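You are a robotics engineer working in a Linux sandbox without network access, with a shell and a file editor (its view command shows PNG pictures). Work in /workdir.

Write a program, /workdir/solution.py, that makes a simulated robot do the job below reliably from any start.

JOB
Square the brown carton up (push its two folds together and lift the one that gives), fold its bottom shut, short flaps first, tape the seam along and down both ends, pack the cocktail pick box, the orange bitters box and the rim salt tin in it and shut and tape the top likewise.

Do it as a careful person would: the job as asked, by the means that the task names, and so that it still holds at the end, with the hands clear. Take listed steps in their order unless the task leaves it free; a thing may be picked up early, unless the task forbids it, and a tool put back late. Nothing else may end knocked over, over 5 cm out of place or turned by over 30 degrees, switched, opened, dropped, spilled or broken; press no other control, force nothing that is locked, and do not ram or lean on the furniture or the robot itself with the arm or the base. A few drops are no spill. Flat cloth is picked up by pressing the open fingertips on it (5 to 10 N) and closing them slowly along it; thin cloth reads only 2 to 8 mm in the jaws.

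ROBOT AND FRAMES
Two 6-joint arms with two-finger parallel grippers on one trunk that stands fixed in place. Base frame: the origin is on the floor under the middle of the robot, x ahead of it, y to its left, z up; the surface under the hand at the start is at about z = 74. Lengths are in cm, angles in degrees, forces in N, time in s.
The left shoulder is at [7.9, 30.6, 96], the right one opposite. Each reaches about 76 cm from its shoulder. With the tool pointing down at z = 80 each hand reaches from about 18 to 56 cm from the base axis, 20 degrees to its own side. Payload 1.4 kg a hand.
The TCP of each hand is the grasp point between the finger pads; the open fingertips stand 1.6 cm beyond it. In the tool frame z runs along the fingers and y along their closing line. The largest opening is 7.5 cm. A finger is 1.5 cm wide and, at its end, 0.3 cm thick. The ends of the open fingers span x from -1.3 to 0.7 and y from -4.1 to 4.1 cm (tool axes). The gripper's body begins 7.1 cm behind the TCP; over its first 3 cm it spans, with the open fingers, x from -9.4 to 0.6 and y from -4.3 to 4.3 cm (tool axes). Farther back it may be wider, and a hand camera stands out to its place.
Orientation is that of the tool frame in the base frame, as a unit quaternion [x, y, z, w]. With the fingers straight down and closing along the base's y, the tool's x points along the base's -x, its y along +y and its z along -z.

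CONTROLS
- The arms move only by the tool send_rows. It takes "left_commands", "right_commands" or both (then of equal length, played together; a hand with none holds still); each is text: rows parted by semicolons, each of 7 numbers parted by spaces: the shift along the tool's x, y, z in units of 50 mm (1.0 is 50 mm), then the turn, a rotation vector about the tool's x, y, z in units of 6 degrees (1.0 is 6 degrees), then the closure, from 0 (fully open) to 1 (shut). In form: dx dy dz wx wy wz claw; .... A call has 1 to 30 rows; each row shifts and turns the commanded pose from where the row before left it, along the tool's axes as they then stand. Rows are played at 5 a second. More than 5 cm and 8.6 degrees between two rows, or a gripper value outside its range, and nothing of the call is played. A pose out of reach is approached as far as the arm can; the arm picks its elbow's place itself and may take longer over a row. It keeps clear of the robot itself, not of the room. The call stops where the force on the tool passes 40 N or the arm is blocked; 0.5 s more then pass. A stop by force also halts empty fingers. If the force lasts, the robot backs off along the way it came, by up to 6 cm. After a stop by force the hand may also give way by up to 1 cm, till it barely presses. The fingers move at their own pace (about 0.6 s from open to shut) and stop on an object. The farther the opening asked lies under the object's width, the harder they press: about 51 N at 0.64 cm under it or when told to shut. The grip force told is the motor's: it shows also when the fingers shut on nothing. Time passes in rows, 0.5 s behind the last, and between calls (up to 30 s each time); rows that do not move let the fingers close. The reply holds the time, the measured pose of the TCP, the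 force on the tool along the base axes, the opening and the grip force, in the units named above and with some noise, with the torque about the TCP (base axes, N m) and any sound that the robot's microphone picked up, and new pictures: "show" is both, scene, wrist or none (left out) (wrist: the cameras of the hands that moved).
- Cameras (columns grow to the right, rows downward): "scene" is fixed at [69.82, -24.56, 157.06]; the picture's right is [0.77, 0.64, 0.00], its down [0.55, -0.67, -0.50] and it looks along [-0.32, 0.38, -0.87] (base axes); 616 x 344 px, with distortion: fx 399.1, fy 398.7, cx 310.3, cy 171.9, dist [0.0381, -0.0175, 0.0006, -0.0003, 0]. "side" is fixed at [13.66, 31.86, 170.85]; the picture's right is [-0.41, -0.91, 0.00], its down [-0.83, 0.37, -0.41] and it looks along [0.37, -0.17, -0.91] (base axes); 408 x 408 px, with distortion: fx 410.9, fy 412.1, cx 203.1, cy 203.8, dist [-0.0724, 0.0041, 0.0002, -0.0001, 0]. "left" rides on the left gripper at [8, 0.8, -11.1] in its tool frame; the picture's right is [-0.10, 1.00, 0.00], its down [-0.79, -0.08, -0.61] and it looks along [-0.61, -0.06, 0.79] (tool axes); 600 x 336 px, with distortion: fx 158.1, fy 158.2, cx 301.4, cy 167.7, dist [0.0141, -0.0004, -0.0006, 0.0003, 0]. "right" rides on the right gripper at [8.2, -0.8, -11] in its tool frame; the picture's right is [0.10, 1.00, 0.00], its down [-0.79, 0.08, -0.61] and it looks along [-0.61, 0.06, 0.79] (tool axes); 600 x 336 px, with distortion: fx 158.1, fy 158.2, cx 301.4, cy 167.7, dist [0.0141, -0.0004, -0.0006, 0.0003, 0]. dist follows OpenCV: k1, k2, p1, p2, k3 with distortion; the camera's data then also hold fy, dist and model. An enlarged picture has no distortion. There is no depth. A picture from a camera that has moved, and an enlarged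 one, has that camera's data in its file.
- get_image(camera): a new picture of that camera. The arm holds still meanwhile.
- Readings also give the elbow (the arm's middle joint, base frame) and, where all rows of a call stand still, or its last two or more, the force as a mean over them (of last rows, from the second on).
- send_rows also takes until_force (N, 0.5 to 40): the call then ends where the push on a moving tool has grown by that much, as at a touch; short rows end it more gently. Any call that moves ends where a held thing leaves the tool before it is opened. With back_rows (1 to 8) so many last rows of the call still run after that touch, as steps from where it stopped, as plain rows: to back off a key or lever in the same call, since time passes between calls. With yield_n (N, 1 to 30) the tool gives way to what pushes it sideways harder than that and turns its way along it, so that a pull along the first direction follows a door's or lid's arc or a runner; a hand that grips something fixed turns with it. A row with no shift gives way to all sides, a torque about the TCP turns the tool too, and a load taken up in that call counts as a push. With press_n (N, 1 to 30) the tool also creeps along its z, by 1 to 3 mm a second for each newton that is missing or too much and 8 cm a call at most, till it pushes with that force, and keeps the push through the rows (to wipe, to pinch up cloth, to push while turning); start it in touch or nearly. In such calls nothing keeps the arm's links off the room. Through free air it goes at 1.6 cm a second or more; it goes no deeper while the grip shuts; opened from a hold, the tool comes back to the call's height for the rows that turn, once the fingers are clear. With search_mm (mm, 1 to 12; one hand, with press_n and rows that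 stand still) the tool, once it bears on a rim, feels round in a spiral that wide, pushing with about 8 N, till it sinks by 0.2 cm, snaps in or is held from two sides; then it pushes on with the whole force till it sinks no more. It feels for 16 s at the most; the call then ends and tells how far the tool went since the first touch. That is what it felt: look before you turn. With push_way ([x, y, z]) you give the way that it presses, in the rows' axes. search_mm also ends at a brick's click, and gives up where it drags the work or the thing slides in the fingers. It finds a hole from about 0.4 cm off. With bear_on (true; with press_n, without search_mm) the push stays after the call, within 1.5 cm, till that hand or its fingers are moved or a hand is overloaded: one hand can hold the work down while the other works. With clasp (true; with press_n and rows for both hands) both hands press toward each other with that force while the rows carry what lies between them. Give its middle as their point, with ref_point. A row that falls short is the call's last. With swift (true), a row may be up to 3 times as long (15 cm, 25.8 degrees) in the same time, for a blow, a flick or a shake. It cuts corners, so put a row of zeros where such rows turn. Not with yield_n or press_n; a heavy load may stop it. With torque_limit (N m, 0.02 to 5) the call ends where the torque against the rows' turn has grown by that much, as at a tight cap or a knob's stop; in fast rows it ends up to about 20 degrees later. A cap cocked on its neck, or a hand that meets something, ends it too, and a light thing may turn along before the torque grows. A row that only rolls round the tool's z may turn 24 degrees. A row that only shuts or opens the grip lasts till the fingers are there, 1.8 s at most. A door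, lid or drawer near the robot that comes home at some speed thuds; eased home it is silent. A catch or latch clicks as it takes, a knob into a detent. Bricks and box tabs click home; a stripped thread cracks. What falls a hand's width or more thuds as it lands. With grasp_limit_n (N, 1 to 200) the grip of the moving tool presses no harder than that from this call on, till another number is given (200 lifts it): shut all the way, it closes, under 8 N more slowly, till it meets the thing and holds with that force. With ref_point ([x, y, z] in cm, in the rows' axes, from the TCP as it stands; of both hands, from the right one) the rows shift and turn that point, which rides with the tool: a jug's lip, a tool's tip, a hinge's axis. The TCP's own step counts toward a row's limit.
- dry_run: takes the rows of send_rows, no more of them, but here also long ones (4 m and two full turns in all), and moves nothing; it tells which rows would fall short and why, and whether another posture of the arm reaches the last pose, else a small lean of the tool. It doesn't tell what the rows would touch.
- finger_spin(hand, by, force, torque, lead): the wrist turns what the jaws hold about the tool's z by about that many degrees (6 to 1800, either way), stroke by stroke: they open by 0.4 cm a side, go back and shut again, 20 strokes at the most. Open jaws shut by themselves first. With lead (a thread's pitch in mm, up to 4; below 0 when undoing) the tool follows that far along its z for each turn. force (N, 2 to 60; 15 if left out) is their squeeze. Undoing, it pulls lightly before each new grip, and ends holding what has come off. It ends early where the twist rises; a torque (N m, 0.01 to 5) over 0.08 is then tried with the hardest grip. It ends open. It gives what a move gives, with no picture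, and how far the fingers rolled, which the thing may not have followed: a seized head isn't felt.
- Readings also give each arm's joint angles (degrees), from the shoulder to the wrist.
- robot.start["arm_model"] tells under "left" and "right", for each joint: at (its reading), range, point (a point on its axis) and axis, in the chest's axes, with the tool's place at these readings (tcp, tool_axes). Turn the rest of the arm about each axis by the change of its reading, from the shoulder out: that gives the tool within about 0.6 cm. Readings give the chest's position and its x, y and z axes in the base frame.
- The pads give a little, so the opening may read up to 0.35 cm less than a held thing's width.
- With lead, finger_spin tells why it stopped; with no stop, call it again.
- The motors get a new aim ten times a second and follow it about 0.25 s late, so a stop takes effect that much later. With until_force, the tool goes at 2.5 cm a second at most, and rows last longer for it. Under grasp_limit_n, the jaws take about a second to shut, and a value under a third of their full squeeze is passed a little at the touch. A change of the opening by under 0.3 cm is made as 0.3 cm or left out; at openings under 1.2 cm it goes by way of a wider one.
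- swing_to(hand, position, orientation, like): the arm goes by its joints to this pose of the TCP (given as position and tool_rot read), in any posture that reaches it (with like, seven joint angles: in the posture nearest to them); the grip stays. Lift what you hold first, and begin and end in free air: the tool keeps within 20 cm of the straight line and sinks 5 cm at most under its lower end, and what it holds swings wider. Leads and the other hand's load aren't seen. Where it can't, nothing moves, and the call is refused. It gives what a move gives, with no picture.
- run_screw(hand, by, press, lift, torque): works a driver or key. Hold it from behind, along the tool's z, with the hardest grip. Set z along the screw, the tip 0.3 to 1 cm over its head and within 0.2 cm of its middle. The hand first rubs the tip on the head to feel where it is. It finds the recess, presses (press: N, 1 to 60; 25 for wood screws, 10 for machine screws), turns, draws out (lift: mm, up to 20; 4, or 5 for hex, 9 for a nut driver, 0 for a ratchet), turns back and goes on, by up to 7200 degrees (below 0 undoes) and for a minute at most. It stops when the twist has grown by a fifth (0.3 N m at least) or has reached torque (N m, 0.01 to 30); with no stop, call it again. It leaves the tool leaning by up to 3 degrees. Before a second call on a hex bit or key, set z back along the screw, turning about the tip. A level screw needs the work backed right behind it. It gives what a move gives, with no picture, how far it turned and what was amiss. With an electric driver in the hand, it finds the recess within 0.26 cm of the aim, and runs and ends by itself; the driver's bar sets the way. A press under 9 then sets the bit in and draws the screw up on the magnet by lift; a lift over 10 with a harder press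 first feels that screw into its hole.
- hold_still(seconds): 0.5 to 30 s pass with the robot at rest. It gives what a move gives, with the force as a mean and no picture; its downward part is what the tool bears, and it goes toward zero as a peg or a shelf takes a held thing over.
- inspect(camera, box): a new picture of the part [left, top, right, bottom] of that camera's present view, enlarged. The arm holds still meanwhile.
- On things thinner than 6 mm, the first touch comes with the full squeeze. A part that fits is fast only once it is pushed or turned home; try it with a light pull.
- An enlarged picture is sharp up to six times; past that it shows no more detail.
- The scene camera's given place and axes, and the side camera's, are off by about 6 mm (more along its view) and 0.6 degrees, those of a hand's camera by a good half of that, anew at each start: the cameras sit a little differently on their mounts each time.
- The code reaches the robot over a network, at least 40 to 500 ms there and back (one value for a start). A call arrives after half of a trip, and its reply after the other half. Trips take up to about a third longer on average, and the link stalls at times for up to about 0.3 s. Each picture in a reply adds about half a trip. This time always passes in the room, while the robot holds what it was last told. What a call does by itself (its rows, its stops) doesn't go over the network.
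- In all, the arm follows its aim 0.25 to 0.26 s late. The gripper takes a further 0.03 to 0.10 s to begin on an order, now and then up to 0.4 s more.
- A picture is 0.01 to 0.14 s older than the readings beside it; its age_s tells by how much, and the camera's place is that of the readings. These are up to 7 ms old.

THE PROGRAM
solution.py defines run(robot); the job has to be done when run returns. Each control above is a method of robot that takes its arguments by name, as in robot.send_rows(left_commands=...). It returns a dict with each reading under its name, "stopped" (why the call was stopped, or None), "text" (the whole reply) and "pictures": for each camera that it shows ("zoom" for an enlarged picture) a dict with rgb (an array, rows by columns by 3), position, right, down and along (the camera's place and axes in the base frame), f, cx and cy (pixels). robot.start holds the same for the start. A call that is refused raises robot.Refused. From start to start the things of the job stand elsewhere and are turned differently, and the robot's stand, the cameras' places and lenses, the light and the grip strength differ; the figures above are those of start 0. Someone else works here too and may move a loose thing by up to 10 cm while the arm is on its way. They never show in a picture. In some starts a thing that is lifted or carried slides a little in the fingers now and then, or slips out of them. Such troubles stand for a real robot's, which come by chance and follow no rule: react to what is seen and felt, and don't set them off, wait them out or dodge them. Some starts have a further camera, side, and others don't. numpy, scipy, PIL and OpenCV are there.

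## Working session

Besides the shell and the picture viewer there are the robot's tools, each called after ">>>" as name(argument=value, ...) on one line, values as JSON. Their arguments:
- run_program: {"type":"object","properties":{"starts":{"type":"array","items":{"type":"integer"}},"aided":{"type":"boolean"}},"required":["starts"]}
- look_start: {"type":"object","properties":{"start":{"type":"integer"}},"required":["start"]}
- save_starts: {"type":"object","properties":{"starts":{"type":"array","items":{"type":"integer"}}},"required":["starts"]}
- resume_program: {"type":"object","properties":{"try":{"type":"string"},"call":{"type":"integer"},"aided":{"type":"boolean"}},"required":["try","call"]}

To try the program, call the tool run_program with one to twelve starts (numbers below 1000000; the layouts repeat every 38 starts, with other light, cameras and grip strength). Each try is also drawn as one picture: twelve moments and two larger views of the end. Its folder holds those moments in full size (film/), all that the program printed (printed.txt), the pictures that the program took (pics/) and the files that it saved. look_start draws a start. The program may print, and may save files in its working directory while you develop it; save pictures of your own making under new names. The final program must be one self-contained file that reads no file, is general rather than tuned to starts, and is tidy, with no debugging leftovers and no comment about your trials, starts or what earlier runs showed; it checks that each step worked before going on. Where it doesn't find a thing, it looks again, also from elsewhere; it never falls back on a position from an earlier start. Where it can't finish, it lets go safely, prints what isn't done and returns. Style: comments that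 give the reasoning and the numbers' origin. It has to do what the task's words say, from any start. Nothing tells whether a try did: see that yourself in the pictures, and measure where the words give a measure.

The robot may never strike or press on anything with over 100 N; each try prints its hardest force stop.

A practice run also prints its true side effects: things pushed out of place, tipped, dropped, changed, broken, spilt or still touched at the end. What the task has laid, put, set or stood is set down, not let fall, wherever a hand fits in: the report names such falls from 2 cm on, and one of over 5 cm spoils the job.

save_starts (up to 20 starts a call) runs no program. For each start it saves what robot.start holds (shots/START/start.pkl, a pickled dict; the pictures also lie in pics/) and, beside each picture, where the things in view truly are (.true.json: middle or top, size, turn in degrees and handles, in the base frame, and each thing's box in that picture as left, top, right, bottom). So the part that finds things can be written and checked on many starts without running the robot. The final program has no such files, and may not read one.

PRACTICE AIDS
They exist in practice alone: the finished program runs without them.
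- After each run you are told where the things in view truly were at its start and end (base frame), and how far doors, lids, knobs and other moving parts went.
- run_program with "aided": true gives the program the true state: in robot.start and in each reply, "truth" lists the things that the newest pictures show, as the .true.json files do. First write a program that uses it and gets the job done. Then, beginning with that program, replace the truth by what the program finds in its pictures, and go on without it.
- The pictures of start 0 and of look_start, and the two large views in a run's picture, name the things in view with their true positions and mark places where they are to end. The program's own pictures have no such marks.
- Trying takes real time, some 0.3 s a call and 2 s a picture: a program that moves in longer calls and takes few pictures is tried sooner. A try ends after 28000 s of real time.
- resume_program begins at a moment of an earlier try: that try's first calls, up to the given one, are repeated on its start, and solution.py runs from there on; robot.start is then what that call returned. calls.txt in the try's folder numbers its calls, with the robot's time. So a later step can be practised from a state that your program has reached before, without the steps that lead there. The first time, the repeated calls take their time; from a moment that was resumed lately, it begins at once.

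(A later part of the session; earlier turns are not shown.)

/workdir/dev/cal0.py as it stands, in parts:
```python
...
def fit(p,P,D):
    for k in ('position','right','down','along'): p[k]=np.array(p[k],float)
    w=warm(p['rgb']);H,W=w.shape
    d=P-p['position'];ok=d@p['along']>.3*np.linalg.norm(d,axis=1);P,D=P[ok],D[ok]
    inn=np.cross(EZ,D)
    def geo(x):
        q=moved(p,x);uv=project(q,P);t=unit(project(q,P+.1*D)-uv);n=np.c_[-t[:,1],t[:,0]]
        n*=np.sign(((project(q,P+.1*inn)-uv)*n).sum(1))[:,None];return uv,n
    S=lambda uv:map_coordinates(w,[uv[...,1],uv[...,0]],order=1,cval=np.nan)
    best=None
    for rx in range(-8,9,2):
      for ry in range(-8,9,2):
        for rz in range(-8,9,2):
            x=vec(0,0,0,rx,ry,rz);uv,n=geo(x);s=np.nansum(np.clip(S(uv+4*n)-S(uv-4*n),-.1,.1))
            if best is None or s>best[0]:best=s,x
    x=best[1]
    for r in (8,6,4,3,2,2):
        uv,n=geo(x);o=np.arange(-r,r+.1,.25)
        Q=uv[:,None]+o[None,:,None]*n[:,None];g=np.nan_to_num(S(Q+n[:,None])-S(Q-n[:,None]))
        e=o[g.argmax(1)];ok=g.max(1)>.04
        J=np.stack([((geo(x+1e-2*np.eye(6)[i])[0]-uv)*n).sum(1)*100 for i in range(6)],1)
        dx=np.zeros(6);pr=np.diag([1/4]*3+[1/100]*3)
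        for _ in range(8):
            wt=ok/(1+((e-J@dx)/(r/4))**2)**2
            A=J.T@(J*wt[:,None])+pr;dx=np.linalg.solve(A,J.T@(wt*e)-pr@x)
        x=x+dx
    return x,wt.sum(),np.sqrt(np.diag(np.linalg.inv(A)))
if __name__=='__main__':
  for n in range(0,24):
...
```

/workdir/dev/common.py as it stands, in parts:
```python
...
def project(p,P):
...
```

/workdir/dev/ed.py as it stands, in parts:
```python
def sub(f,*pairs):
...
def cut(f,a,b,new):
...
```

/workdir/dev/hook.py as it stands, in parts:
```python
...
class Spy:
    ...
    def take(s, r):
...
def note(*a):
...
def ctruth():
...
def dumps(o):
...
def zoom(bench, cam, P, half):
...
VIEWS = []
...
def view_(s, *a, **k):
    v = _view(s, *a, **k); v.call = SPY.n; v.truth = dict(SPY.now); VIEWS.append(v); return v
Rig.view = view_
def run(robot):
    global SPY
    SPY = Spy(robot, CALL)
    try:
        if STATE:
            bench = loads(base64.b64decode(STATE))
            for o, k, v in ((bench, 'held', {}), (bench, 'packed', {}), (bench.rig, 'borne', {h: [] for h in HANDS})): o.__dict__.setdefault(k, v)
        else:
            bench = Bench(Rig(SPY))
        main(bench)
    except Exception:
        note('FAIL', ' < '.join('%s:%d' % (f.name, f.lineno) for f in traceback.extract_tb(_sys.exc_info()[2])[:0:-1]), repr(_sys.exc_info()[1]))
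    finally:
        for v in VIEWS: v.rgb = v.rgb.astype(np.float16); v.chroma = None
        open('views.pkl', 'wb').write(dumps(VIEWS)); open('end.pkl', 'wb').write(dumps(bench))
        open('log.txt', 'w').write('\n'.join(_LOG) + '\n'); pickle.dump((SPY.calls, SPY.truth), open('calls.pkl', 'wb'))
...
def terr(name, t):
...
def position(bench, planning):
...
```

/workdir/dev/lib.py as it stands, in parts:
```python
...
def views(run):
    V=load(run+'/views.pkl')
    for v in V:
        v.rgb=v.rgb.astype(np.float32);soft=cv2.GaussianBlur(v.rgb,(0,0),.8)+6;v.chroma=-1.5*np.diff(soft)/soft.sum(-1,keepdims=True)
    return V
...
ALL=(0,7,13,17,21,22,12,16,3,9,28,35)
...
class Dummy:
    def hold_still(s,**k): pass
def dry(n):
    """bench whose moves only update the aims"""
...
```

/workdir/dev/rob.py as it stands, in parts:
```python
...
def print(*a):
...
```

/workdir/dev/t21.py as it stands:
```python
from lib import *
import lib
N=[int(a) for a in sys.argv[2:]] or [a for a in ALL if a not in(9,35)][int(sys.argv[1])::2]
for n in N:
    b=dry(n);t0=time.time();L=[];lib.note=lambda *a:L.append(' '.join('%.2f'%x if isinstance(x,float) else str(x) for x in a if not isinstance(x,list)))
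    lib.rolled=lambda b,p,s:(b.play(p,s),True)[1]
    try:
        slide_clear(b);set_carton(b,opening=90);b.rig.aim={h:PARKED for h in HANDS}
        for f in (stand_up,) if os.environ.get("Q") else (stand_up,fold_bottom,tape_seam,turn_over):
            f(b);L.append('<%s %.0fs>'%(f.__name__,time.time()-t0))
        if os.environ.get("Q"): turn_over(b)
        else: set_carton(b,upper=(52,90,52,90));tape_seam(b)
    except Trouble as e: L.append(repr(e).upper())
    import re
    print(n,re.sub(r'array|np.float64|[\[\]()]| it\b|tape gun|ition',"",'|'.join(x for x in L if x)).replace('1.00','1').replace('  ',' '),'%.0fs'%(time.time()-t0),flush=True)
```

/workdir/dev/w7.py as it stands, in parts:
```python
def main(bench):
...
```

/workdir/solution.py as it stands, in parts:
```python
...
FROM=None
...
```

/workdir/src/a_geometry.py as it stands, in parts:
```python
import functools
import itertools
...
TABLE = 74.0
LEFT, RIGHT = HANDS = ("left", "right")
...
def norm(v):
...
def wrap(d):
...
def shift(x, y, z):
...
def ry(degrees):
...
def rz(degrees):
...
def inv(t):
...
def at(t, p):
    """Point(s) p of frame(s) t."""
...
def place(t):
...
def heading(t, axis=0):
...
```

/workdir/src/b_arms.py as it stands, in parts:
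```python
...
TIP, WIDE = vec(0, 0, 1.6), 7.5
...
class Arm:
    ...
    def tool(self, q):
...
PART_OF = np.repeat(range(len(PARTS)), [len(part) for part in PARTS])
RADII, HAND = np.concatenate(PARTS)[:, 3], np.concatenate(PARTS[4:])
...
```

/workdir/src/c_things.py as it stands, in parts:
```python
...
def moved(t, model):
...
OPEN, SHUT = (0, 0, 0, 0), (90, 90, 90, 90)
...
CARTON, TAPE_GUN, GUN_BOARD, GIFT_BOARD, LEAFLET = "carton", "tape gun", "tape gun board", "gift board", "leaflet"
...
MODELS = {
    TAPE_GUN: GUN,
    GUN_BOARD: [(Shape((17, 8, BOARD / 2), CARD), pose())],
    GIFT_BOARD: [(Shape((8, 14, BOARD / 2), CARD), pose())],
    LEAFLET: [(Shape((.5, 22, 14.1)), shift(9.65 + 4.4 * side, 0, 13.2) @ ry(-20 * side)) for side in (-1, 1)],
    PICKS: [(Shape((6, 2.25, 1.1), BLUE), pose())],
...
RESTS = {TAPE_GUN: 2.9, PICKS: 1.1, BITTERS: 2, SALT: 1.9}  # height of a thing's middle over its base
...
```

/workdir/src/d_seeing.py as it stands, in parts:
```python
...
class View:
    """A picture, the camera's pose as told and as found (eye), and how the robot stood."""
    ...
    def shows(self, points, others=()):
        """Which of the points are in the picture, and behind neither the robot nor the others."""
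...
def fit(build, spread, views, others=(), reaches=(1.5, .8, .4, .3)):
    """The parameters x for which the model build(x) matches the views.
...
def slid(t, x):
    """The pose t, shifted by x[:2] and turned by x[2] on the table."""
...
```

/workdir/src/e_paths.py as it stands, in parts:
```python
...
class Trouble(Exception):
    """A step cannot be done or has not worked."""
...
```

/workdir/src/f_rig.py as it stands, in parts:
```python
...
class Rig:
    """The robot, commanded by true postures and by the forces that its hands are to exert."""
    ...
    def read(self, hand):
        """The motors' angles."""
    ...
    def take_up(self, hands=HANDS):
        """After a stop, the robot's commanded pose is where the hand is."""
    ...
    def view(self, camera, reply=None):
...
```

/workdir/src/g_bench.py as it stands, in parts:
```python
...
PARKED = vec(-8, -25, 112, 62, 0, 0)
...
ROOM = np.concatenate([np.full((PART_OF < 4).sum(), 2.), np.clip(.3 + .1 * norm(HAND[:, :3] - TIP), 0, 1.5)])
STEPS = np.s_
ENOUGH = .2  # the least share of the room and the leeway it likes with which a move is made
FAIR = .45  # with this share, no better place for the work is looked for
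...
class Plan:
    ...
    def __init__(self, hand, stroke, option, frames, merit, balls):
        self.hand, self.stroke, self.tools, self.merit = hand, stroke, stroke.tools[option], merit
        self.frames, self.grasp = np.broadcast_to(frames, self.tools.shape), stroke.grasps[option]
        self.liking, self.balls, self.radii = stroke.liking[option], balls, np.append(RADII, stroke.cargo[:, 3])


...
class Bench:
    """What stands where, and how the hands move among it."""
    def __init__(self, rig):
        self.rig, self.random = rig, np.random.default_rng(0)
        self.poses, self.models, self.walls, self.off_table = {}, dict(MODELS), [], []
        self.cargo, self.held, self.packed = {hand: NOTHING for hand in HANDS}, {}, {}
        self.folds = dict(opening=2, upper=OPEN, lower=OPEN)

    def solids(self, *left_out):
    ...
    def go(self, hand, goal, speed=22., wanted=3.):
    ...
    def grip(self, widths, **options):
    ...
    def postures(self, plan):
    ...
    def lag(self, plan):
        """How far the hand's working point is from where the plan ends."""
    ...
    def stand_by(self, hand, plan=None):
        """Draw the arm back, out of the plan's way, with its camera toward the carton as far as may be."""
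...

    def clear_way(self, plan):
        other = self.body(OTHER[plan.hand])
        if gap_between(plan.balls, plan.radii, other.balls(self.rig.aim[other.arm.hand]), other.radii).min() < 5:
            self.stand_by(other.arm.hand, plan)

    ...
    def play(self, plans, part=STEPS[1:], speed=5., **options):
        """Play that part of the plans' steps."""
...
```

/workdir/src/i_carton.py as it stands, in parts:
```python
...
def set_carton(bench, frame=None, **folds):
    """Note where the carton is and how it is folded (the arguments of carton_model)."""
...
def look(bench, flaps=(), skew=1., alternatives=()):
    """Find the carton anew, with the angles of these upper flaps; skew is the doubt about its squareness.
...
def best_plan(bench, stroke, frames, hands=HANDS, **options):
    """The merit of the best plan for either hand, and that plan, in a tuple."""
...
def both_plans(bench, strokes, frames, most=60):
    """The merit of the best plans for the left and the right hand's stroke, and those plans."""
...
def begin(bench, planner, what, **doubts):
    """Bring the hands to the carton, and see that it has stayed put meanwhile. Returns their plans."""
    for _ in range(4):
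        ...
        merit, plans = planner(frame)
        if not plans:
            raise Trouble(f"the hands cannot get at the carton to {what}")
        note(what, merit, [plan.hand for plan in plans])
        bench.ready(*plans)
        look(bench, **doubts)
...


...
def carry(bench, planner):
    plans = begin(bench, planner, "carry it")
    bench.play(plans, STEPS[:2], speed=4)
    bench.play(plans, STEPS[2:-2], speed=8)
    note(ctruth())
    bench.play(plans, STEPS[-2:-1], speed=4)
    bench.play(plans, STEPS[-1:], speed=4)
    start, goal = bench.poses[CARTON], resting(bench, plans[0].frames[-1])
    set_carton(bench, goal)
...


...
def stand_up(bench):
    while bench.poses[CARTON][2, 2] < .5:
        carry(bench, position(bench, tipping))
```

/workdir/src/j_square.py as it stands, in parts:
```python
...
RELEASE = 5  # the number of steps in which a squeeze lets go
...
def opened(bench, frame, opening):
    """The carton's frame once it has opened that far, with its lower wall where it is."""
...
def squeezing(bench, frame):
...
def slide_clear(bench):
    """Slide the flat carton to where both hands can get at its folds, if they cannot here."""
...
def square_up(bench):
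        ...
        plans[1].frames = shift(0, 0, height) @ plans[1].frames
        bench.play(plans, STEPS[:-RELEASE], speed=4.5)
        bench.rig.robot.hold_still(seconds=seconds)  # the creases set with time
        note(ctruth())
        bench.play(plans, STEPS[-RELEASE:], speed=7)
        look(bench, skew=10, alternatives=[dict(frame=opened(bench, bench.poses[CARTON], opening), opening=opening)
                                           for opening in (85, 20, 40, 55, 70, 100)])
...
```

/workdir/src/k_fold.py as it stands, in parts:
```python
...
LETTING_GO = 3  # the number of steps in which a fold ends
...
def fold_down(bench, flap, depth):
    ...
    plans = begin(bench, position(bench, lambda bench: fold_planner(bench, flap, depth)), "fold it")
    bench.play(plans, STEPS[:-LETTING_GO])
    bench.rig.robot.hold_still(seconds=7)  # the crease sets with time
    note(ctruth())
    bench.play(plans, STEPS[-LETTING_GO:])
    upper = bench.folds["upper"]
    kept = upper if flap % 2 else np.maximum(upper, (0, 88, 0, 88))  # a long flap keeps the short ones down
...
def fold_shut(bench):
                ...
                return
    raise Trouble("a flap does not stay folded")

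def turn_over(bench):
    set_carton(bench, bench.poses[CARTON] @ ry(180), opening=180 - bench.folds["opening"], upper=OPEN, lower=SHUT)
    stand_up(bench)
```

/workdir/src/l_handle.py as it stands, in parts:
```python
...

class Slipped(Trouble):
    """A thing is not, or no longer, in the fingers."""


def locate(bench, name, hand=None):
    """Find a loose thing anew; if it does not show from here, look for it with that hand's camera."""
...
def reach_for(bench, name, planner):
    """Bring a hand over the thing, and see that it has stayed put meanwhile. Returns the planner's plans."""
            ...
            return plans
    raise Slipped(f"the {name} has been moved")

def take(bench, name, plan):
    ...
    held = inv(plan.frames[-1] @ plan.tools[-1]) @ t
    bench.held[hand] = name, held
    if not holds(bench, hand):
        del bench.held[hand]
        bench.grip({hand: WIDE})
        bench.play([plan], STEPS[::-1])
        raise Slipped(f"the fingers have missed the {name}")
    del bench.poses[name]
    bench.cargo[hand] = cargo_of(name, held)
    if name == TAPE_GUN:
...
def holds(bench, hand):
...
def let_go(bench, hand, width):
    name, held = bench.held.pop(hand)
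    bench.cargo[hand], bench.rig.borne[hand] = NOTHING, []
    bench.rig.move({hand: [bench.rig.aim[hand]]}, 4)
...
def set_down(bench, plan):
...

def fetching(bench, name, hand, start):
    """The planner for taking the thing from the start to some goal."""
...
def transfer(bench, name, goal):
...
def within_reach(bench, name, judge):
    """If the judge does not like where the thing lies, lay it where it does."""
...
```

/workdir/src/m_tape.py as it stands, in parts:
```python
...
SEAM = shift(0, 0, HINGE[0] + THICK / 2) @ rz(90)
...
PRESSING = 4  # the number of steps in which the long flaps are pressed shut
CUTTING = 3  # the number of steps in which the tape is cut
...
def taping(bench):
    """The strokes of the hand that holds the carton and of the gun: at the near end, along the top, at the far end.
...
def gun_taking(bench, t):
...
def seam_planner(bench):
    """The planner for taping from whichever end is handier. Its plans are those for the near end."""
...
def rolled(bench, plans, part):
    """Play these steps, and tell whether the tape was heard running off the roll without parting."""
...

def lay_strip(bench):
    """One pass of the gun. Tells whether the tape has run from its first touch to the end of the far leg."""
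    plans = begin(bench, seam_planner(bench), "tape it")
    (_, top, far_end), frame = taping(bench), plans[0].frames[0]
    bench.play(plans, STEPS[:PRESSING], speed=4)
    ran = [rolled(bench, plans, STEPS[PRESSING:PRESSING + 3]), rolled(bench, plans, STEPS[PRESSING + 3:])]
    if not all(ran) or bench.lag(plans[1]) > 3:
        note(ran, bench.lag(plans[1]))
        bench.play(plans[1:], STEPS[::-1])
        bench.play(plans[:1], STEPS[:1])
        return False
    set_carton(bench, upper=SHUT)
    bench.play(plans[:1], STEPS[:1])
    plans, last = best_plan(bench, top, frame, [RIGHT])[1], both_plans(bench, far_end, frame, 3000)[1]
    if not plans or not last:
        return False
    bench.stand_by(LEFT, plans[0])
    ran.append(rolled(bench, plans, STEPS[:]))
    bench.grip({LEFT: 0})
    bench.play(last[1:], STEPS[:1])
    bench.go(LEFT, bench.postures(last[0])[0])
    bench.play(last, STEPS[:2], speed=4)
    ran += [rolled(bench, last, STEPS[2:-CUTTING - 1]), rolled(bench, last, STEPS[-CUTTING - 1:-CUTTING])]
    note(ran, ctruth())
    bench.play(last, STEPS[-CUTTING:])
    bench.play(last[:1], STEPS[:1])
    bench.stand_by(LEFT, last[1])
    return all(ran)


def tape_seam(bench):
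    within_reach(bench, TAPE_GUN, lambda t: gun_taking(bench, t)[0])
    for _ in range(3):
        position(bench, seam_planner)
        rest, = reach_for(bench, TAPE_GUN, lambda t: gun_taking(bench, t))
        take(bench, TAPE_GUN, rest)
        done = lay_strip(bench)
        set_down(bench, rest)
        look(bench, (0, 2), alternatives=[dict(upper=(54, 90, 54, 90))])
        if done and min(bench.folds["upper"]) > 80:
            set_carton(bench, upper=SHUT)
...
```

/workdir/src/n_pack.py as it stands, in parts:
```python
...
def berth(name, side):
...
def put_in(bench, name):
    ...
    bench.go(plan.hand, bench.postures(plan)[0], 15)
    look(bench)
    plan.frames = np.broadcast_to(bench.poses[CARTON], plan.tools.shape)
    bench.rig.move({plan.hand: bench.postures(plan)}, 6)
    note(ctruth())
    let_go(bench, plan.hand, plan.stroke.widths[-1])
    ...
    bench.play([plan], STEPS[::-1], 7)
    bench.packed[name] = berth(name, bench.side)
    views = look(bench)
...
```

```bash
cd /workdir/dev; cp -r ../src src_059; cat > a.py <<'E'
from ed import *
sub('src/g_bench.py',
("""        self.liking, self.balls, self.radii = stroke.liking[option], balls, np.append(RADII, stroke.cargo[:, 3])
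""","""        self.liking, self.balls, self.radii = stroke.liking[option], balls, np.append(GUARDED, stroke.cargo[:, 3])
"""),
("STEPS = np.s_\n","GUARDED = RADII + .7 * (PART_OF < 5)  # the robot stops its links well short of the other arm's\nSTEPS = np.s_\n"),
("""        self.folds = dict(opening=2, upper=OPEN, lower=OPEN)
""","""        self.folds, self.side, self.homes = dict(opening=2, upper=OPEN, lower=OPEN), 1, {}
"""),
("""    def clear_way(self, plan):""","""    def draw_back(self):
        for hand in 2 * HANDS:  # either may be in the other's way
            with contextlib.suppress(Trouble):
                self.stand_by(hand)

    @contextlib.contextmanager
    def attempt(self):
        \"\"\"For moves whose outcome is looked at afterward: if one is cut short, the hands draw back.\"\"\"
        try:
            yield
        except Blocked as reason:
            note('BLOCKED', reason, ctruth())
            self.draw_back()

    def clear_way(self, plan):"""))
sub('src/a_geometry.py',("import functools","import contextlib\nimport functools"))
sub('src/i_carton.py',
("""    bench.play(plans, STEPS[:2], speed=4)
    bench.play(plans, STEPS[2:-2], speed=8)
    note(ctruth())
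    bench.play(plans, STEPS[-2:-1], speed=4)
    bench.play(plans, STEPS[-1:], speed=4)
""","""    with bench.attempt():
        bench.play(plans, STEPS[:2], speed=4)
        bench.play(plans, STEPS[2:-2], speed=8)
        note(ctruth())
        bench.play(plans, STEPS[-2:-1], speed=4)
        bench.play(plans, STEPS[-1:], speed=4)
"""),
("""    while bench.poses[CARTON][2, 2] < .5:
        carry(bench, position(bench, tipping))
""","""    for _ in range(8):
        if bench.poses[CARTON][2, 2] > .5:
            return
        carry(bench, position(bench, tipping))
    raise Trouble("the carton does not stand up")
"""))
sub('src/j_square.py',
("""        bench.play(plans, STEPS[:2], speed=4)
        bench.play(plans, STEPS[2:])
""","""        with bench.attempt():
            bench.play(plans, STEPS[:2], speed=4)
            bench.play(plans, STEPS[2:])
"""),
("""        look(bench)


def square_up""","""        look(bench, alternatives=[dict(frame=frame)])


def square_up"""),
("""        bench.play(plans, STEPS[:-RELEASE], speed=4.5)
        bench.rig.robot.hold_still(seconds=seconds)  # the creases set with time
        note(ctruth())
        bench.play(plans, STEPS[-RELEASE:], speed=7)
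""","""        with bench.attempt():
            bench.play(plans, STEPS[:-RELEASE], speed=4.5)
            bench.rig.robot.hold_still(seconds=seconds)  # the creases set with time
            note(ctruth())
            bench.play(plans, STEPS[-RELEASE:], speed=7)
"""))
sub('src/k_fold.py',
("""    bench.play(plans, STEPS[:-LETTING_GO])
    bench.rig.robot.hold_still(seconds=7)  # the crease sets with time
    note(ctruth())
    bench.play(plans, STEPS[-LETTING_GO:])
""","""    with bench.attempt():
        bench.play(plans, STEPS[:-LETTING_GO])
        bench.rig.robot.hold_still(seconds=7)  # the crease sets with time
        note(ctruth())
        bench.play(plans, STEPS[-LETTING_GO:])
"""),
("""    set_carton(bench, bench.poses[CARTON] @ ry(180), opening=180 - bench.folds["opening"], upper=OPEN, lower=SHUT)
""","""    if bench.folds["lower"] == OPEN:
        set_carton(bench, bench.poses[CARTON] @ ry(180), opening=180 - bench.folds["opening"], upper=OPEN, lower=SHUT)
"""))
sub('src/l_handle.py',
("""class Slipped(Trouble):
    \"\"\"A thing is not, or no longer, in the fingers.\"\"\"


""",""),
("""        if not plans:
            break
        note('take'""","""        if not plans:
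            raise Trouble(f"the hands cannot get at the {name}")
        note('take'"""),
("""raise Slipped(f"the {name} has been moved")""","""raise Trouble(f"the {name} does not stay put")"""),
("raise Slipped","raise Trouble"),
("""    bench.held[hand] = name, held
""","""    bench.held[hand] = name, held, plan
"""),
("""    del bench.poses[name]
""","""    bench.homes.setdefault(name, bench.poses.pop(name))
"""),
("""    name, held = bench.held.pop(hand)
    bench.cargo""","""    del bench.held[hand]
    bench.cargo"""),
("""def fetching(""","""def empty_hands(bench):
    \"\"\"Put what is still held back where it was taken from, and find what has fallen.\"\"\"
    for hand, (name, held, plan) in list(bench.held.items()):
        if holds(bench, hand):
            set_down(bench, plan)
        else:
            t = bench.rig.tool(hand) @ held
            let_go(bench, hand, WIDE)
            bench.poses[name] = shift(t[0, 3], t[1, 3], TABLE + RESTS[name]) @ rz(heading(t))
            bench.draw_back()
            locate(bench, name)


def fetching("""))
cut('src/m_tape.py',"def lay_strip",None,'''def lay_strip(bench):
    """One pass of the gun. Tells whether the tape has run from the foot of the near leg to that of the far one."""
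    plans = begin(bench, seam_planner(bench), "tape it")
    (_, top, far_end), frame = taping(bench), plans[0].frames[0]
    bench.play(plans, STEPS[:PRESSING], speed=4)
    bench.play(plans, STEPS[PRESSING:PRESSING + 2], speed=3)  # the tape may part and start anew while the roller settles
    ran = [rolled(bench, plans, STEPS[PRESSING + 2:PRESSING + 4]), rolled(bench, plans, STEPS[PRESSING + 4:])]
    if not all(ran) or bench.lag(plans[1]) > 3:
        note(ran, bench.lag(plans[1]))
        bench.play(plans[1:], STEPS[::-1])
        bench.play(plans[:1], STEPS[:1])
        return False
    set_carton(bench, upper=SHUT)
    bench.play(plans[:1], STEPS[:1])
    plans, last = best_plan(bench, top, frame, [RIGHT])[1], both_plans(bench, far_end, frame, 3000)[1]
    if not plans or not last:
        return False
    bench.stand_by(LEFT, plans[0])
    ran.append(rolled(bench, plans, STEPS[:]))
    bench.grip({LEFT: 0})
    bench.play(last[1:], STEPS[:1])
    bench.go(LEFT, bench.postures(last[0])[0])
    bench.play(last, STEPS[:2], speed=4)
    ran += [rolled(bench, last, STEPS[2:-CUTTING - 1]), rolled(bench, last, STEPS[-CUTTING - 1:-CUTTING])]
    note(ran, ctruth())
    with bench.attempt():
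        bench.play(last, STEPS[-CUTTING:])
        bench.play(last[:1], STEPS[:1])
        bench.stand_by(LEFT, last[1])
    return all(ran)


def shows_tape(bench, views):
    """Tell whether both halves of the seam are of a clearly stronger colour than the flaps beside it."""
    x, y = np.meshgrid(np.linspace(-9, 9, 10), (-1.2, 1.2, -5, 5))
    points = at(bench.poses[CARTON] @ SEAM, np.stack([x, y, 0 * x], -1))
    strength = np.ma.array([norm(view.read(view.chroma, view.project(points))) for view in views],
                           mask=[~view.shows(points) for view in views])
    ratios = strength[:, :2] / np.ma.median(strength[:, 2:], (1, 2), keepdims=True)
    note('tape ratio', [np.ma.median(half) for half in np.split(ratios, 2, 2)])
    return all(np.ma.median(half) > 1.2 for half in np.split(ratios, 2, 2))


def tape_seam(bench):
    for _ in range(3):
        within_reach(bench, TAPE_GUN, lambda t: gun_taking(bench, t)[0])
        position(bench, seam_planner)
        rest, = reach_for(bench, TAPE_GUN, lambda t: gun_taking(bench, t))
        take(bench, TAPE_GUN, rest)
        laid = lay_strip(bench)
        set_down(bench, rest)
        if shows_tape(bench, look(bench, alternatives=[dict(upper=(54, 90, 54, 90))])) and laid:
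            set_carton(bench, upper=SHUT)
            return
    raise Trouble("the tape does not stick")


def put_gun_back(bench):
    home, t = bench.homes[TAPE_GUN], bench.poses[TAPE_GUN]
    if norm(place(t) - place(home)) > 2 or abs(wrap(heading(t) - heading(home))) > 12:
        transfer(bench, TAPE_GUN, home)
''')
open('/workdir/src/z_job.py','w').write('''

# ---------------------------------------------------------------- the job

JOB = [("find the things", survey),
       ("square the carton up", square_up),
       ("stand it bottom up", stand_up),
       ("fold its bottom shut", fold_shut),
       ("tape the bottom", tape_seam),
       ("turn it over", turn_over),
       *[(f"pack the {name}", functools.partial(put_in, name=name)) for name in GOODS],
       ("fold its top shut", fold_shut),
       ("tape the top", tape_seam),
       ("put the tape gun back", put_gun_back)]


def persist(bench, step):
    """Do a step, taking stock after each mishap. Returns the last mishap if it cannot be done."""
    mishap = None
    for _ in range(4):
        try:
            if mishap and step is not survey:
                empty_hands(bench)
                bench.draw_back()
                look(bench)
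            step(bench)
            return None
        except (Trouble, bench.rig.robot.Refused) as reason:
            note('MISHAP', repr(reason), where())
            mishap = reason
            bench.rig.take_up()
    return mishap


def run(robot):
    bench = Bench(Rig(robot))
    for done, (_, step) in enumerate(JOB):
        if mishap := persist(bench, step):
            with contextlib.suppress(Trouble, robot.Refused):
                empty_hands(bench)
            print(f"Stopped: {mishap}. Not done: " + "; ".join(what for what, _ in JOB[done:]))
            break
    if CARTON in bench.poses:
        bench.draw_back()
''')
open('/workdir/dev/hook.py','a').write('''def where():
    return ' < '.join('%s:%d' % (f.name, f.lineno) for f in traceback.extract_tb(_sys.exc_info()[2])[:0:-1])
def job(bench, a=0, b=99):
    rig = bench.rig; t0 = _time.time()
    if FROM:
        rig.reply = SPY.start; a = bench.__dict__.get('stage', a)
    for i, (what, step) in list(enumerate(JOB))[a:b]:
        bench.stage = i; open(f'cp_s{i}_{SPY.n}.pkl', 'wb').write(dumps(bench)); note(f'== s{i}', what, '%.0fs' % (_time.time() - t0), 'cpu %.0f' % _time.process_time())
        if mishap := persist(bench, step):
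            note('GAVE UP', what, mishap); break
    else: note('DONE %.0fs' % (_time.time() - t0))
    bench.draw_back()
    for c in bench.rig.seats: zoom(bench, c, place(bench.poses[CARTON]), 17)
''')
sub('dev/hook.py',("(bench, 'packed', {}),","(bench, 'packed', {}), (bench, 'homes', {}),"),
("        for v in VIEWS: v.rgb = v.rgb.astype(np.float16); v.chroma = None","        for v in VIEWS: v.rgb = cv2.imencode('.png', v.raw)[1]; v.chroma = v.raw = None"),
("v.call = SPY.n;","v.raw = np.uint8(v.rgb.clip(0, 255)); v.call = SPY.n;"),
("VIEWS.append(v); return v","w = View.__new__(View); w.__dict__.update(v.__dict__, rgb=None, chroma=None); VIEWS.append(w); return v"))
sub('dev/lib.py',("        v.rgb=v.rgb.astype(np.float32);","        v.rgb=(cv2.imdecode(v.rgb,1) if v.rgb.ndim<3 else v.rgb).astype(np.float32);"))
open('full.py','w').write('def main(bench): job(bench)\n')
open('t21.py','w').write('''from lib import *
import lib,re,traceback
N=[int(a) for a in sys.argv[2:]] or ALL[int(sys.argv[1])::2]
lib.where=lambda:''
for n in N:
    b=dry(n);t0=time.time();L=[];lib.note=lambda *a:L.append(' '.join('%.2f'%x if isinstance(x,float) else str(x) for x in a if not isinstance(x,list)))
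    lib.rolled=lambda b,p,s:(b.play(p,s),True)[1];lib.shows_tape=lambda *a:True;lib.lies_inside=lib.shows_tape
    def sq(b):
        slide_clear(b);begin(b,lambda f:squeezing(b,f),'square');set_carton(b,opened(b,b.poses[CARTON],90),opening=90);b.rig.aim={h:PARKED for h in HANDS}
    try:
        for i,(what,f) in list(enumerate(JOB))[1:int(os.environ.get('Q',99))]:
            (sq if i==1 else f)(b);L.append('<%d %.0fs>'%(i,time.time()-t0))
    except Trouble as e: L.append(repr(e).upper())
    s='|'.join(x for x in L if x)
    if not os.environ.get('V'): s='|'.join(x for x in L if x[:1] in('<','T') or x[:3] in('pos','fet','sli'))
    print(n,re.sub(r'array|np.float64|[\\[\\](),]| it\\b|tape |ition|\\.(?= )',"",s).replace('1.00','1').replace('0.','.').replace('  ',' '),'%.0fs'%(time.time()-t0),flush=True)
''')
cut('src/n_pack.py','''    bench.packed[name] = berth(name, bench.side)''',None,'''    bench.poses[name] = bench.poses[CARTON] @ berth(name, bench.side)
    if not lies_inside(bench, name):
        raise Trouble(f"the {name} is not in the carton")


def lies_inside(bench, name):
    views = look(bench)
    t = bench.poses.pop(name)
    x, share, count = fit(lambda x: moved(slid(t, x), MODELS[name]), (2, 2, 10), views, bench.solids())
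    note('packed', name, x, share, count, terr(name, slid(t, x)))
    bench.packed[name] = inv(bench.poses[CARTON]) @ slid(t, x)
    return True
''')
sub('dev/t21.py',("lib.lies_inside=lib.shows_tape","lib.lies_inside=lambda b,n:(b.packed.update({n:b.poses.pop(n)}),1)"))
E
python3 a.py && ./B full.py && (timeout 560 python3 t21.py 0 0 & timeout 560 python3 t21.py 0 7; wait)
```

```text
0 <1 0s>|<2 1s>|<3 18s>|fetch gun -1 1 . . . -45.0|pos -1 .90 44. 12. 75 -15|pos -1 1 44. 9. 70 60|<4 59s>|pos -1 .91 44. 9. 60 70|pos .20 .91 44. 9. 50 60|<5 69s>|pos -1 .65 41. 9. 0 50|<6 253s>|<7 259s>|<8 261s>|<9 272s>|pos -1 .82 44. 9. 70 0|pos -1 .95 44. 6. 65 55|<10 318s>|<11 318s> 318s
7 <1 0s>|<2 1s>|pos -1 .69 41. 6. 0 40|<3 43s>|fetch gun -1 .88 . . . 45.0|pos -1 .73 41. 6. 80 0|pos -1 .73 41. 6. 80 50|<4 86s>|pos -1 .91 41. 6. 60 80|pos .20 .91 41. 6. 50 60|<5 95s>|pos -1 .64 41. 9. -240 50|<6 276s>|fetch orange bitters box .44 .48 1. -4. . 6.0|<7 362s>|<8 364s>|<9 375s>|pos -1 .87 41. 12. 80 -240|<10 394s>|<11 395s> 395s
```

>>> run_program(starts=[1,2,5,6], aided=true)

```text
start 1: the program ran to its end; ended at 1221 s after 516 calls; force stops 0; side effects: none; picture: runs/060_start1/film.png
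truly, at the start (base frame, cm): brown carton middle [35.2, 8.2, 74.2], turned -91.0 degrees; cocktail pick box middle [42.6, 41.6, 76.0], turned -11.0 degrees; brown carton inside top [30.8, 8.3, 81.8], turned -91.0 degrees; orange bitters box middle [44.4, 50.4, 76.9], turned -11.0 degrees; rim salt tin middle [40.8, 32.5, 76.8], turned -11.0 degrees; brown carton front bottom flap middle [26.3, 8.4, 74.2], turned to 0.0 degrees (shut 90.0, open 0.0); brown carton left bottom flap middle [26.8, 11.4, 74.8], turned to 0.0 degrees (shut 90.0, open 0.0); brown carton back bottom flap middle [26.0, -6.6, 75.1], turned to 0.0 degrees (shut 90.0, open 0.0); brown carton left wall middle [35.3, 11.2, 74.8], turned to 2.0 degrees (shut 90.0, open 0.0); brown carton back wall middle [34.9, -6.8, 75.1], turned to 178.0 degrees (shut 90.0, open 0.0); brown carton right bottom flap middle [26.3, -9.6, 74.4], turned to -0.0 degrees (shut 90.0, open 0.0); brown carton right wall middle [34.8, -9.8, 74.4], turned to 2.0 degrees (shut 90.0, open 0.0); brown carton left top flap middle [43.8, 11.0, 74.8], turned to 0.0 degrees (shut 90.0, open 0.0); brown carton front top flap middle [44.1, 8.0, 74.2], turned to 0.0 degrees (shut 90.0, open 0.0); brown carton back top flap middle [43.8, -7.0, 75.1], turned to 0.0 degrees (shut 90.0, open 0.0); brown carton right top flap middle [43.3, -10.0, 74.4], turned to -0.0 degrees (shut 90.0, open 0.0)
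truly, at the end (base frame, cm): brown carton middle [33.7, 0.5, 74.2], turned 1.0 degrees; cocktail pick box middle [42.6, 41.6, 76.0], turned -11.0 degrees; orange bitters box middle [44.4, 50.4, 76.9], turned -11.0 degrees; rim salt tin middle [40.8, 32.5, 76.8], turned -11.0 degrees; brown carton back bottom flap middle [34.5, -8.3, 89.5], turned to 1.0 degrees (shut 90.0, open 0.0); brown carton back wall middle [34.3, 0.5, 89.5], turned to 92.5 degrees (shut 90.0, open 0.0); brown carton left bottom flap middle [23.5, -8.2, 81.9], turned to -0.0 degrees (shut 90.0, open 0.0); brown carton back top flap middle [34.2, 5.6, 85.7], turned to 90.3 degrees (shut 90.0, open 0.0); brown carton left top flap middle [27.0, 5.0, 81.7], turned to 91.3 degrees (shut 90.0, open 0.0); brown carton left wall middle [23.3, 0.3, 81.9], turned to 87.5 degrees (shut 90.0, open 0.0); brown carton front top flap middle [33.6, 5.6, 78.0], turned to 90.3 degrees (shut 90.0, open 0.0); brown carton front bottom flap middle [33.8, -8.4, 74.3], turned to 1.2 degrees (shut 90.0, open 0.0); brown carton right bottom flap middle [44.8, -7.8, 81.8], turned to 0.0 degrees (shut 90.0, open 0.0); brown carton right wall middle [44.7, 0.7, 81.9], turned to 87.5 degrees (shut 90.0, open 0.0); red tape gun middle [40.4, -32.6, 77.8], turned 54.0 degrees; tape gun board middle [40.3, -32.9, 74.4], turned -84.0 degrees
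truly, parts that move: brown carton front bottom flap turns from 90 (shut) to 0 (open) degrees: 0 at the start, -3.9 to 7.2 on the way, 1.2 at the end; brown carton left bottom flap turns from 90 (shut) to 0 (open) degrees: 0 at the start, 0 to 0 on the way, -0 at the end; brown carton back bottom flap turns from 90 (shut) to 0 (open) degrees: 0 at the start, -3.1 to 4.9 on the way, 1 at the end; brown carton left wall turns from 90 (shut) to 0 (open) degrees: 2 at the start, 2 to 135 on the way, 87.5 at the end; brown carton back wall turns from 90 (shut) to 0 (open) degrees: 178 at the start, 45 to 178 on the way, 92.5 at the end; brown carton right bottom flap turns from 90 (shut) to 0 (open) degrees: -0 at the start, -0 to -0 on the way, 0 at the end; brown carton right wall turns from 90 (shut) to 0 (open) degrees: 2 at the start, 2 to 135 on the way, 87.5 at the end; brown carton left top flap turns from 90 (shut) to 0 (open) degrees: 0 at the start, 0 to 154.3 on the way, 91.3 at the end

start 2: the program ran to its end; ended at 689 s after 261 calls; force stops 0; side effects: none; picture: runs/060_start2/film.png
truly, at the start (base frame, cm): brown carton middle [37.1, 4.4, 74.2], turned -74.0 degrees; cocktail pick box middle [53.5, 39.4, 76.0], turned 143.0 degrees; brown carton inside top [32.8, 3.2, 81.8], turned -74.0 degrees; orange bitters box middle [48.2, 32.1, 76.9], turned 143.0 degrees; rim salt tin middle [59.1, 46.9, 76.8], turned 143.0 degrees; brown carton left bottom flap middle [28.1, 5.0, 74.8], turned to 0.0 degrees (shut 90.0, open 0.0); brown carton front bottom flap middle [28.5, 2.0, 74.2], turned to 0.0 degrees (shut 90.0, open 0.0); brown carton left wall middle [36.3, 7.3, 74.8], turned to 2.0 degrees (shut 90.0, open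 0.0); brown carton back bottom flap middle [32.7, -12.5, 75.1], turned to 0.0 degrees (shut 90.0, open 0.0); brown carton back wall middle [41.2, -10.0, 75.1], turned to 178.0 degrees (shut 90.0, open 0.0); brown carton left top flap middle [44.4, 9.6, 74.8], turned to 0.0 degrees (shut 90.0, open 0.0); brown carton front top flap middle [45.6, 6.8, 74.2], turned to 0.0 degrees (shut 90.0, open 0.0); brown carton back top flap middle [49.7, -7.6, 75.1], turned to 0.0 degrees (shut 90.0, open 0.0); gift board middle [53.8, 39.8, 74.4], turned 143.0 degrees
truly, at the end (base frame, cm): cocktail pick box middle [53.5, 39.4, 76.0], turned 143.0 degrees; brown carton inside top [32.8, 3.2, 81.8], turned -74.0 degrees; orange bitters box middle [48.2, 32.1, 76.9], turned 143.0 degrees; rim salt tin middle [59.1, 46.9, 76.8], turned 143.0 degrees; brown carton back bottom flap middle [32.7, -12.5, 75.1], turned to 0.0 degrees (shut 90.0, open 0.0); brown carton front bottom flap middle [28.5, 2.0, 74.2], turned to 0.0 degrees (shut 90.0, open 0.0); brown carton left bottom flap middle [28.1, 5.0, 74.8], turned to 0.0 degrees (shut 90.0, open 0.0); brown carton back wall middle [41.2, -10.0, 75.1], turned to 178.0 degrees (shut 90.0, open 0.0); brown carton left wall middle [36.3, 7.3, 74.8], turned to 2.0 degrees (shut 90.0, open 0.0); gift board middle [53.8, 39.8, 74.4], turned 143.0 degrees; brown carton left top flap middle [44.4, 9.6, 74.8], turned to 0.0 degrees (shut 90.0, open 0.0); brown carton back top flap middle [49.7, -7.6, 75.1], turned to 0.0 degrees (shut 90.0, open 0.0); brown carton front top flap middle [45.6, 6.8, 74.2], turned to 0.0 degrees (shut 90.0, open 0.0)
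truly, parts that move: brown carton left bottom flap turns from 90 (shut) to 0 (open) degrees: 0 at the start, 0 to 0 on the way, 0 at the end; brown carton front bottom flap turns from 90 (shut) to 0 (open) degrees: 0 at the start, 0 to 0 on the way, 0 at the end; brown carton left wall turns from 90 (shut) to 0 (open) degrees: 2 at the start, 2 to 2 on the way, 2 at the end; brown carton back bottom flap turns from 90 (shut) to 0 (open) degrees: 0 at the start, 0 to 0 on the way, 0 at the end; brown carton back wall turns from 90 (shut) to 0 (open) degrees: 178 at the start, 178 to 178 on the way, 178 at the end; brown carton left top flap turns from 90 (shut) to 0 (open) degrees: 0 at the start, 0 to 0 on the way, 0 at the end; brown carton front top flap turns from 90 (shut) to 0 (open) degrees: 0 at the start, 0 to 0 on the way, 0 at the end; brown carton back top flap turns from 90 (shut) to 0 (open) degrees: 0 at the start, 0 to 0 on the way, 0 at the end

start 5: the program ran to its end; ended at 405 s after 168 calls; force stops 0; side effects: none; picture: runs/060_start5/film.png
truly, at the start (base frame, cm): brown carton middle [35.7, 10.9, 74.2], turned -84.0 degrees; cocktail pick box middle [45.3, 38.0, 76.0], turned -115.0 degrees; brown carton inside top [31.3, 10.4, 81.8], turned -84.0 degrees; orange bitters box middle [53.4, 34.1, 76.9], turned -115.0 degrees; rim salt tin middle [36.9, 42.0, 76.8], turned -115.0 degrees; brown carton back bottom flap middle [28.5, -5.0, 75.1], turned to 0.0 degrees (shut 90.0, open 0.0); brown carton front bottom flap middle [26.9, 9.9, 74.2], turned to 0.1 degrees (shut 90.0, open 0.0); brown carton left bottom flap middle [26.9, 13.0, 74.8], turned to 0.0 degrees (shut 90.0, open 0.0); brown carton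 back wall middle [37.4, -4.0, 75.1], turned to 178.0 degrees (shut 90.0, open 0.0); brown carton right bottom flap middle [29.3, -7.9, 74.4], turned to -0.0 degrees (shut 90.0, open 0.0); brown carton left wall middle [35.4, 13.9, 74.8], turned to 2.0 degrees (shut 90.0, open 0.0); brown carton right wall middle [37.7, -7.0, 74.4], turned to 2.0 degrees (shut 90.0, open 0.0); gift board middle [44.8, 38.2, 74.4], turned -115.0 degrees; brown carton back top flap middle [46.2, -3.0, 75.1], turned to 0.0 degrees (shut 90.0, open 0.0); brown carton front top flap middle [44.5, 11.9, 74.2], turned to 0.1 degrees (shut 90.0, open 0.0); brown carton left top flap middle [43.8, 14.8, 74.8], turned to 0.0 degrees (shut 90.0, open 0.0)
truly, at the end (base frame, cm): brown carton middle [37.2, 11.5, 84.5], turned 85.0 degrees; cocktail pick box middle [45.3, 38.0, 76.0], turned -115.0 degrees; brown carton inside top [33.4, 19.2, 82.3], turned 85.0 degrees; orange bitters box middle [53.4, 34.1, 76.9], turned -115.0 degrees; rim salt tin middle [36.9, 42.0, 76.8], turned -115.0 degrees; brown carton right bottom flap middle [29.7, 22.9, 94.6], turned to 1.5 degrees (shut 90.0, open 0.0); brown carton right wall middle [38.2, 22.2, 94.6], turned to 73.2 degrees (shut 90.0, open 0.0); brown carton front bottom flap middle [28.4, 12.2, 84.5], turned to -1.3 degrees (shut 90.0, open 0.0); brown carton back bottom flap middle [29.7, 27.5, 84.3], turned to -0.0 degrees (shut 90.0, open 0.0); brown carton right top flap middle [46.6, 21.4, 94.7], turned to -0.6 degrees (shut 90.0, open 0.0); brown carton back wall middle [38.6, 26.8, 84.3], turned to 106.8 degrees (shut 90.0, open 0.0); brown carton front top flap middle [46.1, 10.6, 84.5], turned to -1.1 degrees (shut 90.0, open 0.0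); brown carton back top flap middle [47.4, 26.0, 84.4], turned to 0.5 degrees (shut 90.0, open 0.0); brown carton left bottom flap middle [29.2, 16.8, 74.4], turned to 3.7 degrees (shut 90.0, open 0.0); brown carton left wall middle [37.6, 16.1, 74.2], turned to 73.2 degrees (shut 90.0, open 0.0); brown carton left top flap middle [46.1, 15.4, 74.2], turned to 0.9 degrees (shut 90.0, open 0.0)
truly, parts that move: brown carton back bottom flap turns from 90 (shut) to 0 (open) degrees: 0 at the start, 0 to 0 on the way, -0 at the end; brown carton front bottom flap turns from 90 (shut) to 0 (open) degrees: 0.1 at the start, -1.4 to 0.1 on the way, -1.3 at the end; brown carton left bottom flap turns from 90 (shut) to 0 (open) degrees: 0 at the start, 0 to 3.7 on the way, 3.7 at the end; brown carton back wall turns from 90 (shut) to 0 (open) degrees: 178 at the start, 45 to 178 on the way, 106.8 at the end; brown carton right bottom flap turns from 90 (shut) to 0 (open) degrees: -0 at the start, -0 to 2 on the way, 1.5 at the end; brown carton left wall turns from 90 (shut) to 0 (open) degrees: 2 at the start, 2 to 135 on the way, 73.2 at the end; brown carton right wall turns from 90 (shut) to 0 (open) degrees: 2 at the start, 2 to 135 on the way, 73.2 at the end; brown carton back top flap turns from 90 (shut) to 0 (open) degrees: 0 at the start, 0 to 1.6 on the way, 0.5 at the end

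start 6: the program ran to its end; ended at 328 s after 164 calls; force stops 0; side effects: gift board was pushed out of place; picture: runs/060_start6/film.png
truly, at the start (base frame, cm): brown carton middle [32.6, 0.3, 74.2], turned -90.0 degrees; cocktail pick box middle [31.0, 28.9, 76.0], turned 42.0 degrees; brown carton inside top [28.1, 0.4, 81.8], turned -90.0 degrees; orange bitters box middle [25.0, 35.6, 76.9], turned 42.0 degrees; rim salt tin middle [37.3, 22.0, 76.8], turned 42.0 degrees; gift board middle [31.4, 28.5, 74.4], turned 42.0 degrees; brown carton left bottom flap middle [24.1, 3.4, 74.8], turned to 0.0 degrees (shut 90.0, open 0.0); brown carton front bottom flap middle [23.7, 0.4, 74.2], turned to 0.0 degrees (shut 90.0, open 0.0); brown carton left wall middle [32.6, 3.3, 74.8], turned to 2.0 degrees (shut 90.0, open 0.0); brown carton back bottom flap middle [23.6, -14.6, 75.1], turned to 0.0 degrees (shut 90.0, open 0.0); brown carton back wall middle [32.4, -14.7, 75.1], turned to 178.0 degrees (shut 90.0, open 0.0); brown carton left top flap middle [41.1, 3.3, 74.8], turned to 0.0 degrees (shut 90.0, open 0.0); brown carton front top flap middle [41.4, 0.3, 74.2], turned to 0.0 degrees (shut 90.0, open 0.0); brown carton right bottom flap middle [23.9, -17.6, 74.4], turned to -0.0 degrees (shut 90.0, open 0.0); brown carton right wall middle [32.4, -17.7, 74.4], turned to 2.0 degrees (shut 90.0, open 0.0); brown carton back top flap middle [41.3, -14.7, 75.1], turned to 0.0 degrees (shut 90.0, open 0.0)
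truly, at the end (base frame, cm): brown carton middle [36.1, 10.0, 74.6], turned -110.0 degrees; cocktail pick box middle [31.8, 33.8, 76.0], turned 59.0 degrees; brown carton inside top [31.8, 11.3, 82.3], turned -110.0 degrees; orange bitters box middle [24.1, 38.4, 76.9], turned 60.0 degrees; rim salt tin middle [39.8, 28.8, 76.8], turned 59.0 degrees; brown carton back bottom flap middle [23.6, 1.7, 83.8], turned to -0.8 degrees (shut 90.0, open 0.0); brown carton back wall middle [31.9, -1.4, 83.7], turned to 142.0 degrees (shut 90.0, open 0.0); brown carton left bottom flap middle [29.7, 17.2, 79.8], turned to 0.3 degrees (shut 90.0, open 0.0); brown carton right bottom flap middle [22.4, -2.6, 78.6], turned to 0.8 degrees (shut 90.0, open 0.0); brown carton right wall middle [30.3, -5.6, 78.6], turned to 38.0 degrees (shut 90.0, open 0.0); brown carton back top flap middle [40.2, -4.5, 83.8], turned to -1.1 degrees (shut 90.0, open 0.0); brown carton left wall middle [37.7, 14.3, 79.8], turned to 38.0 degrees (shut 90.0, open 0.0); brown carton right top flap middle [38.3, -8.5, 78.6], turned to 1.1 degrees (shut 90.0, open 0.0); brown carton front bottom flap middle [27.8, 13.1, 74.7], turned to 0.4 degrees (shut 90.0, open 0.0); brown carton left top flap middle [45.7, 11.4, 79.9], turned to -1.1 degrees (shut 90.0, open 0.0); brown carton front top flap middle [44.5, 7.0, 74.7], turned to 1.1 degrees (shut 90.0, open 0.0)
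truly, parts that move: brown carton left bottom flap turns from 90 (shut) to 0 (open) degrees: 0 at the start, 0 to 0.3 on the way, 0.3 at the end; brown carton front bottom flap turns from 90 (shut) to 0 (open) degrees: 0 at the start, 0 to 0.4 on the way, 0.4 at the end; brown carton left wall turns from 90 (shut) to 0 (open) degrees: 2 at the start, 2 to 135 on the way, 38 at the end; brown carton back bottom flap turns from 90 (shut) to 0 (open) degrees: 0 at the start, -11.7 to 0.1 on the way, -0.8 at the end; brown carton back wall turns from 90 (shut) to 0 (open) degrees: 178 at the start, 45 to 178 on the way, 142 at the end; brown carton left top flap turns from 90 (shut) to 0 (open) degrees: 0 at the start, -2.7 to 0 on the way, -1.1 at the end; brown carton front top flap turns from 90 (shut) to 0 (open) degrees: 0 at the start, 0 to 4.2 on the way, 1.1 at the end; brown carton right bottom flap turns from 90 (shut) to 0 (open) degrees: -0 at the start, -0 to 6.5 on the way, 0.8 at the end
```

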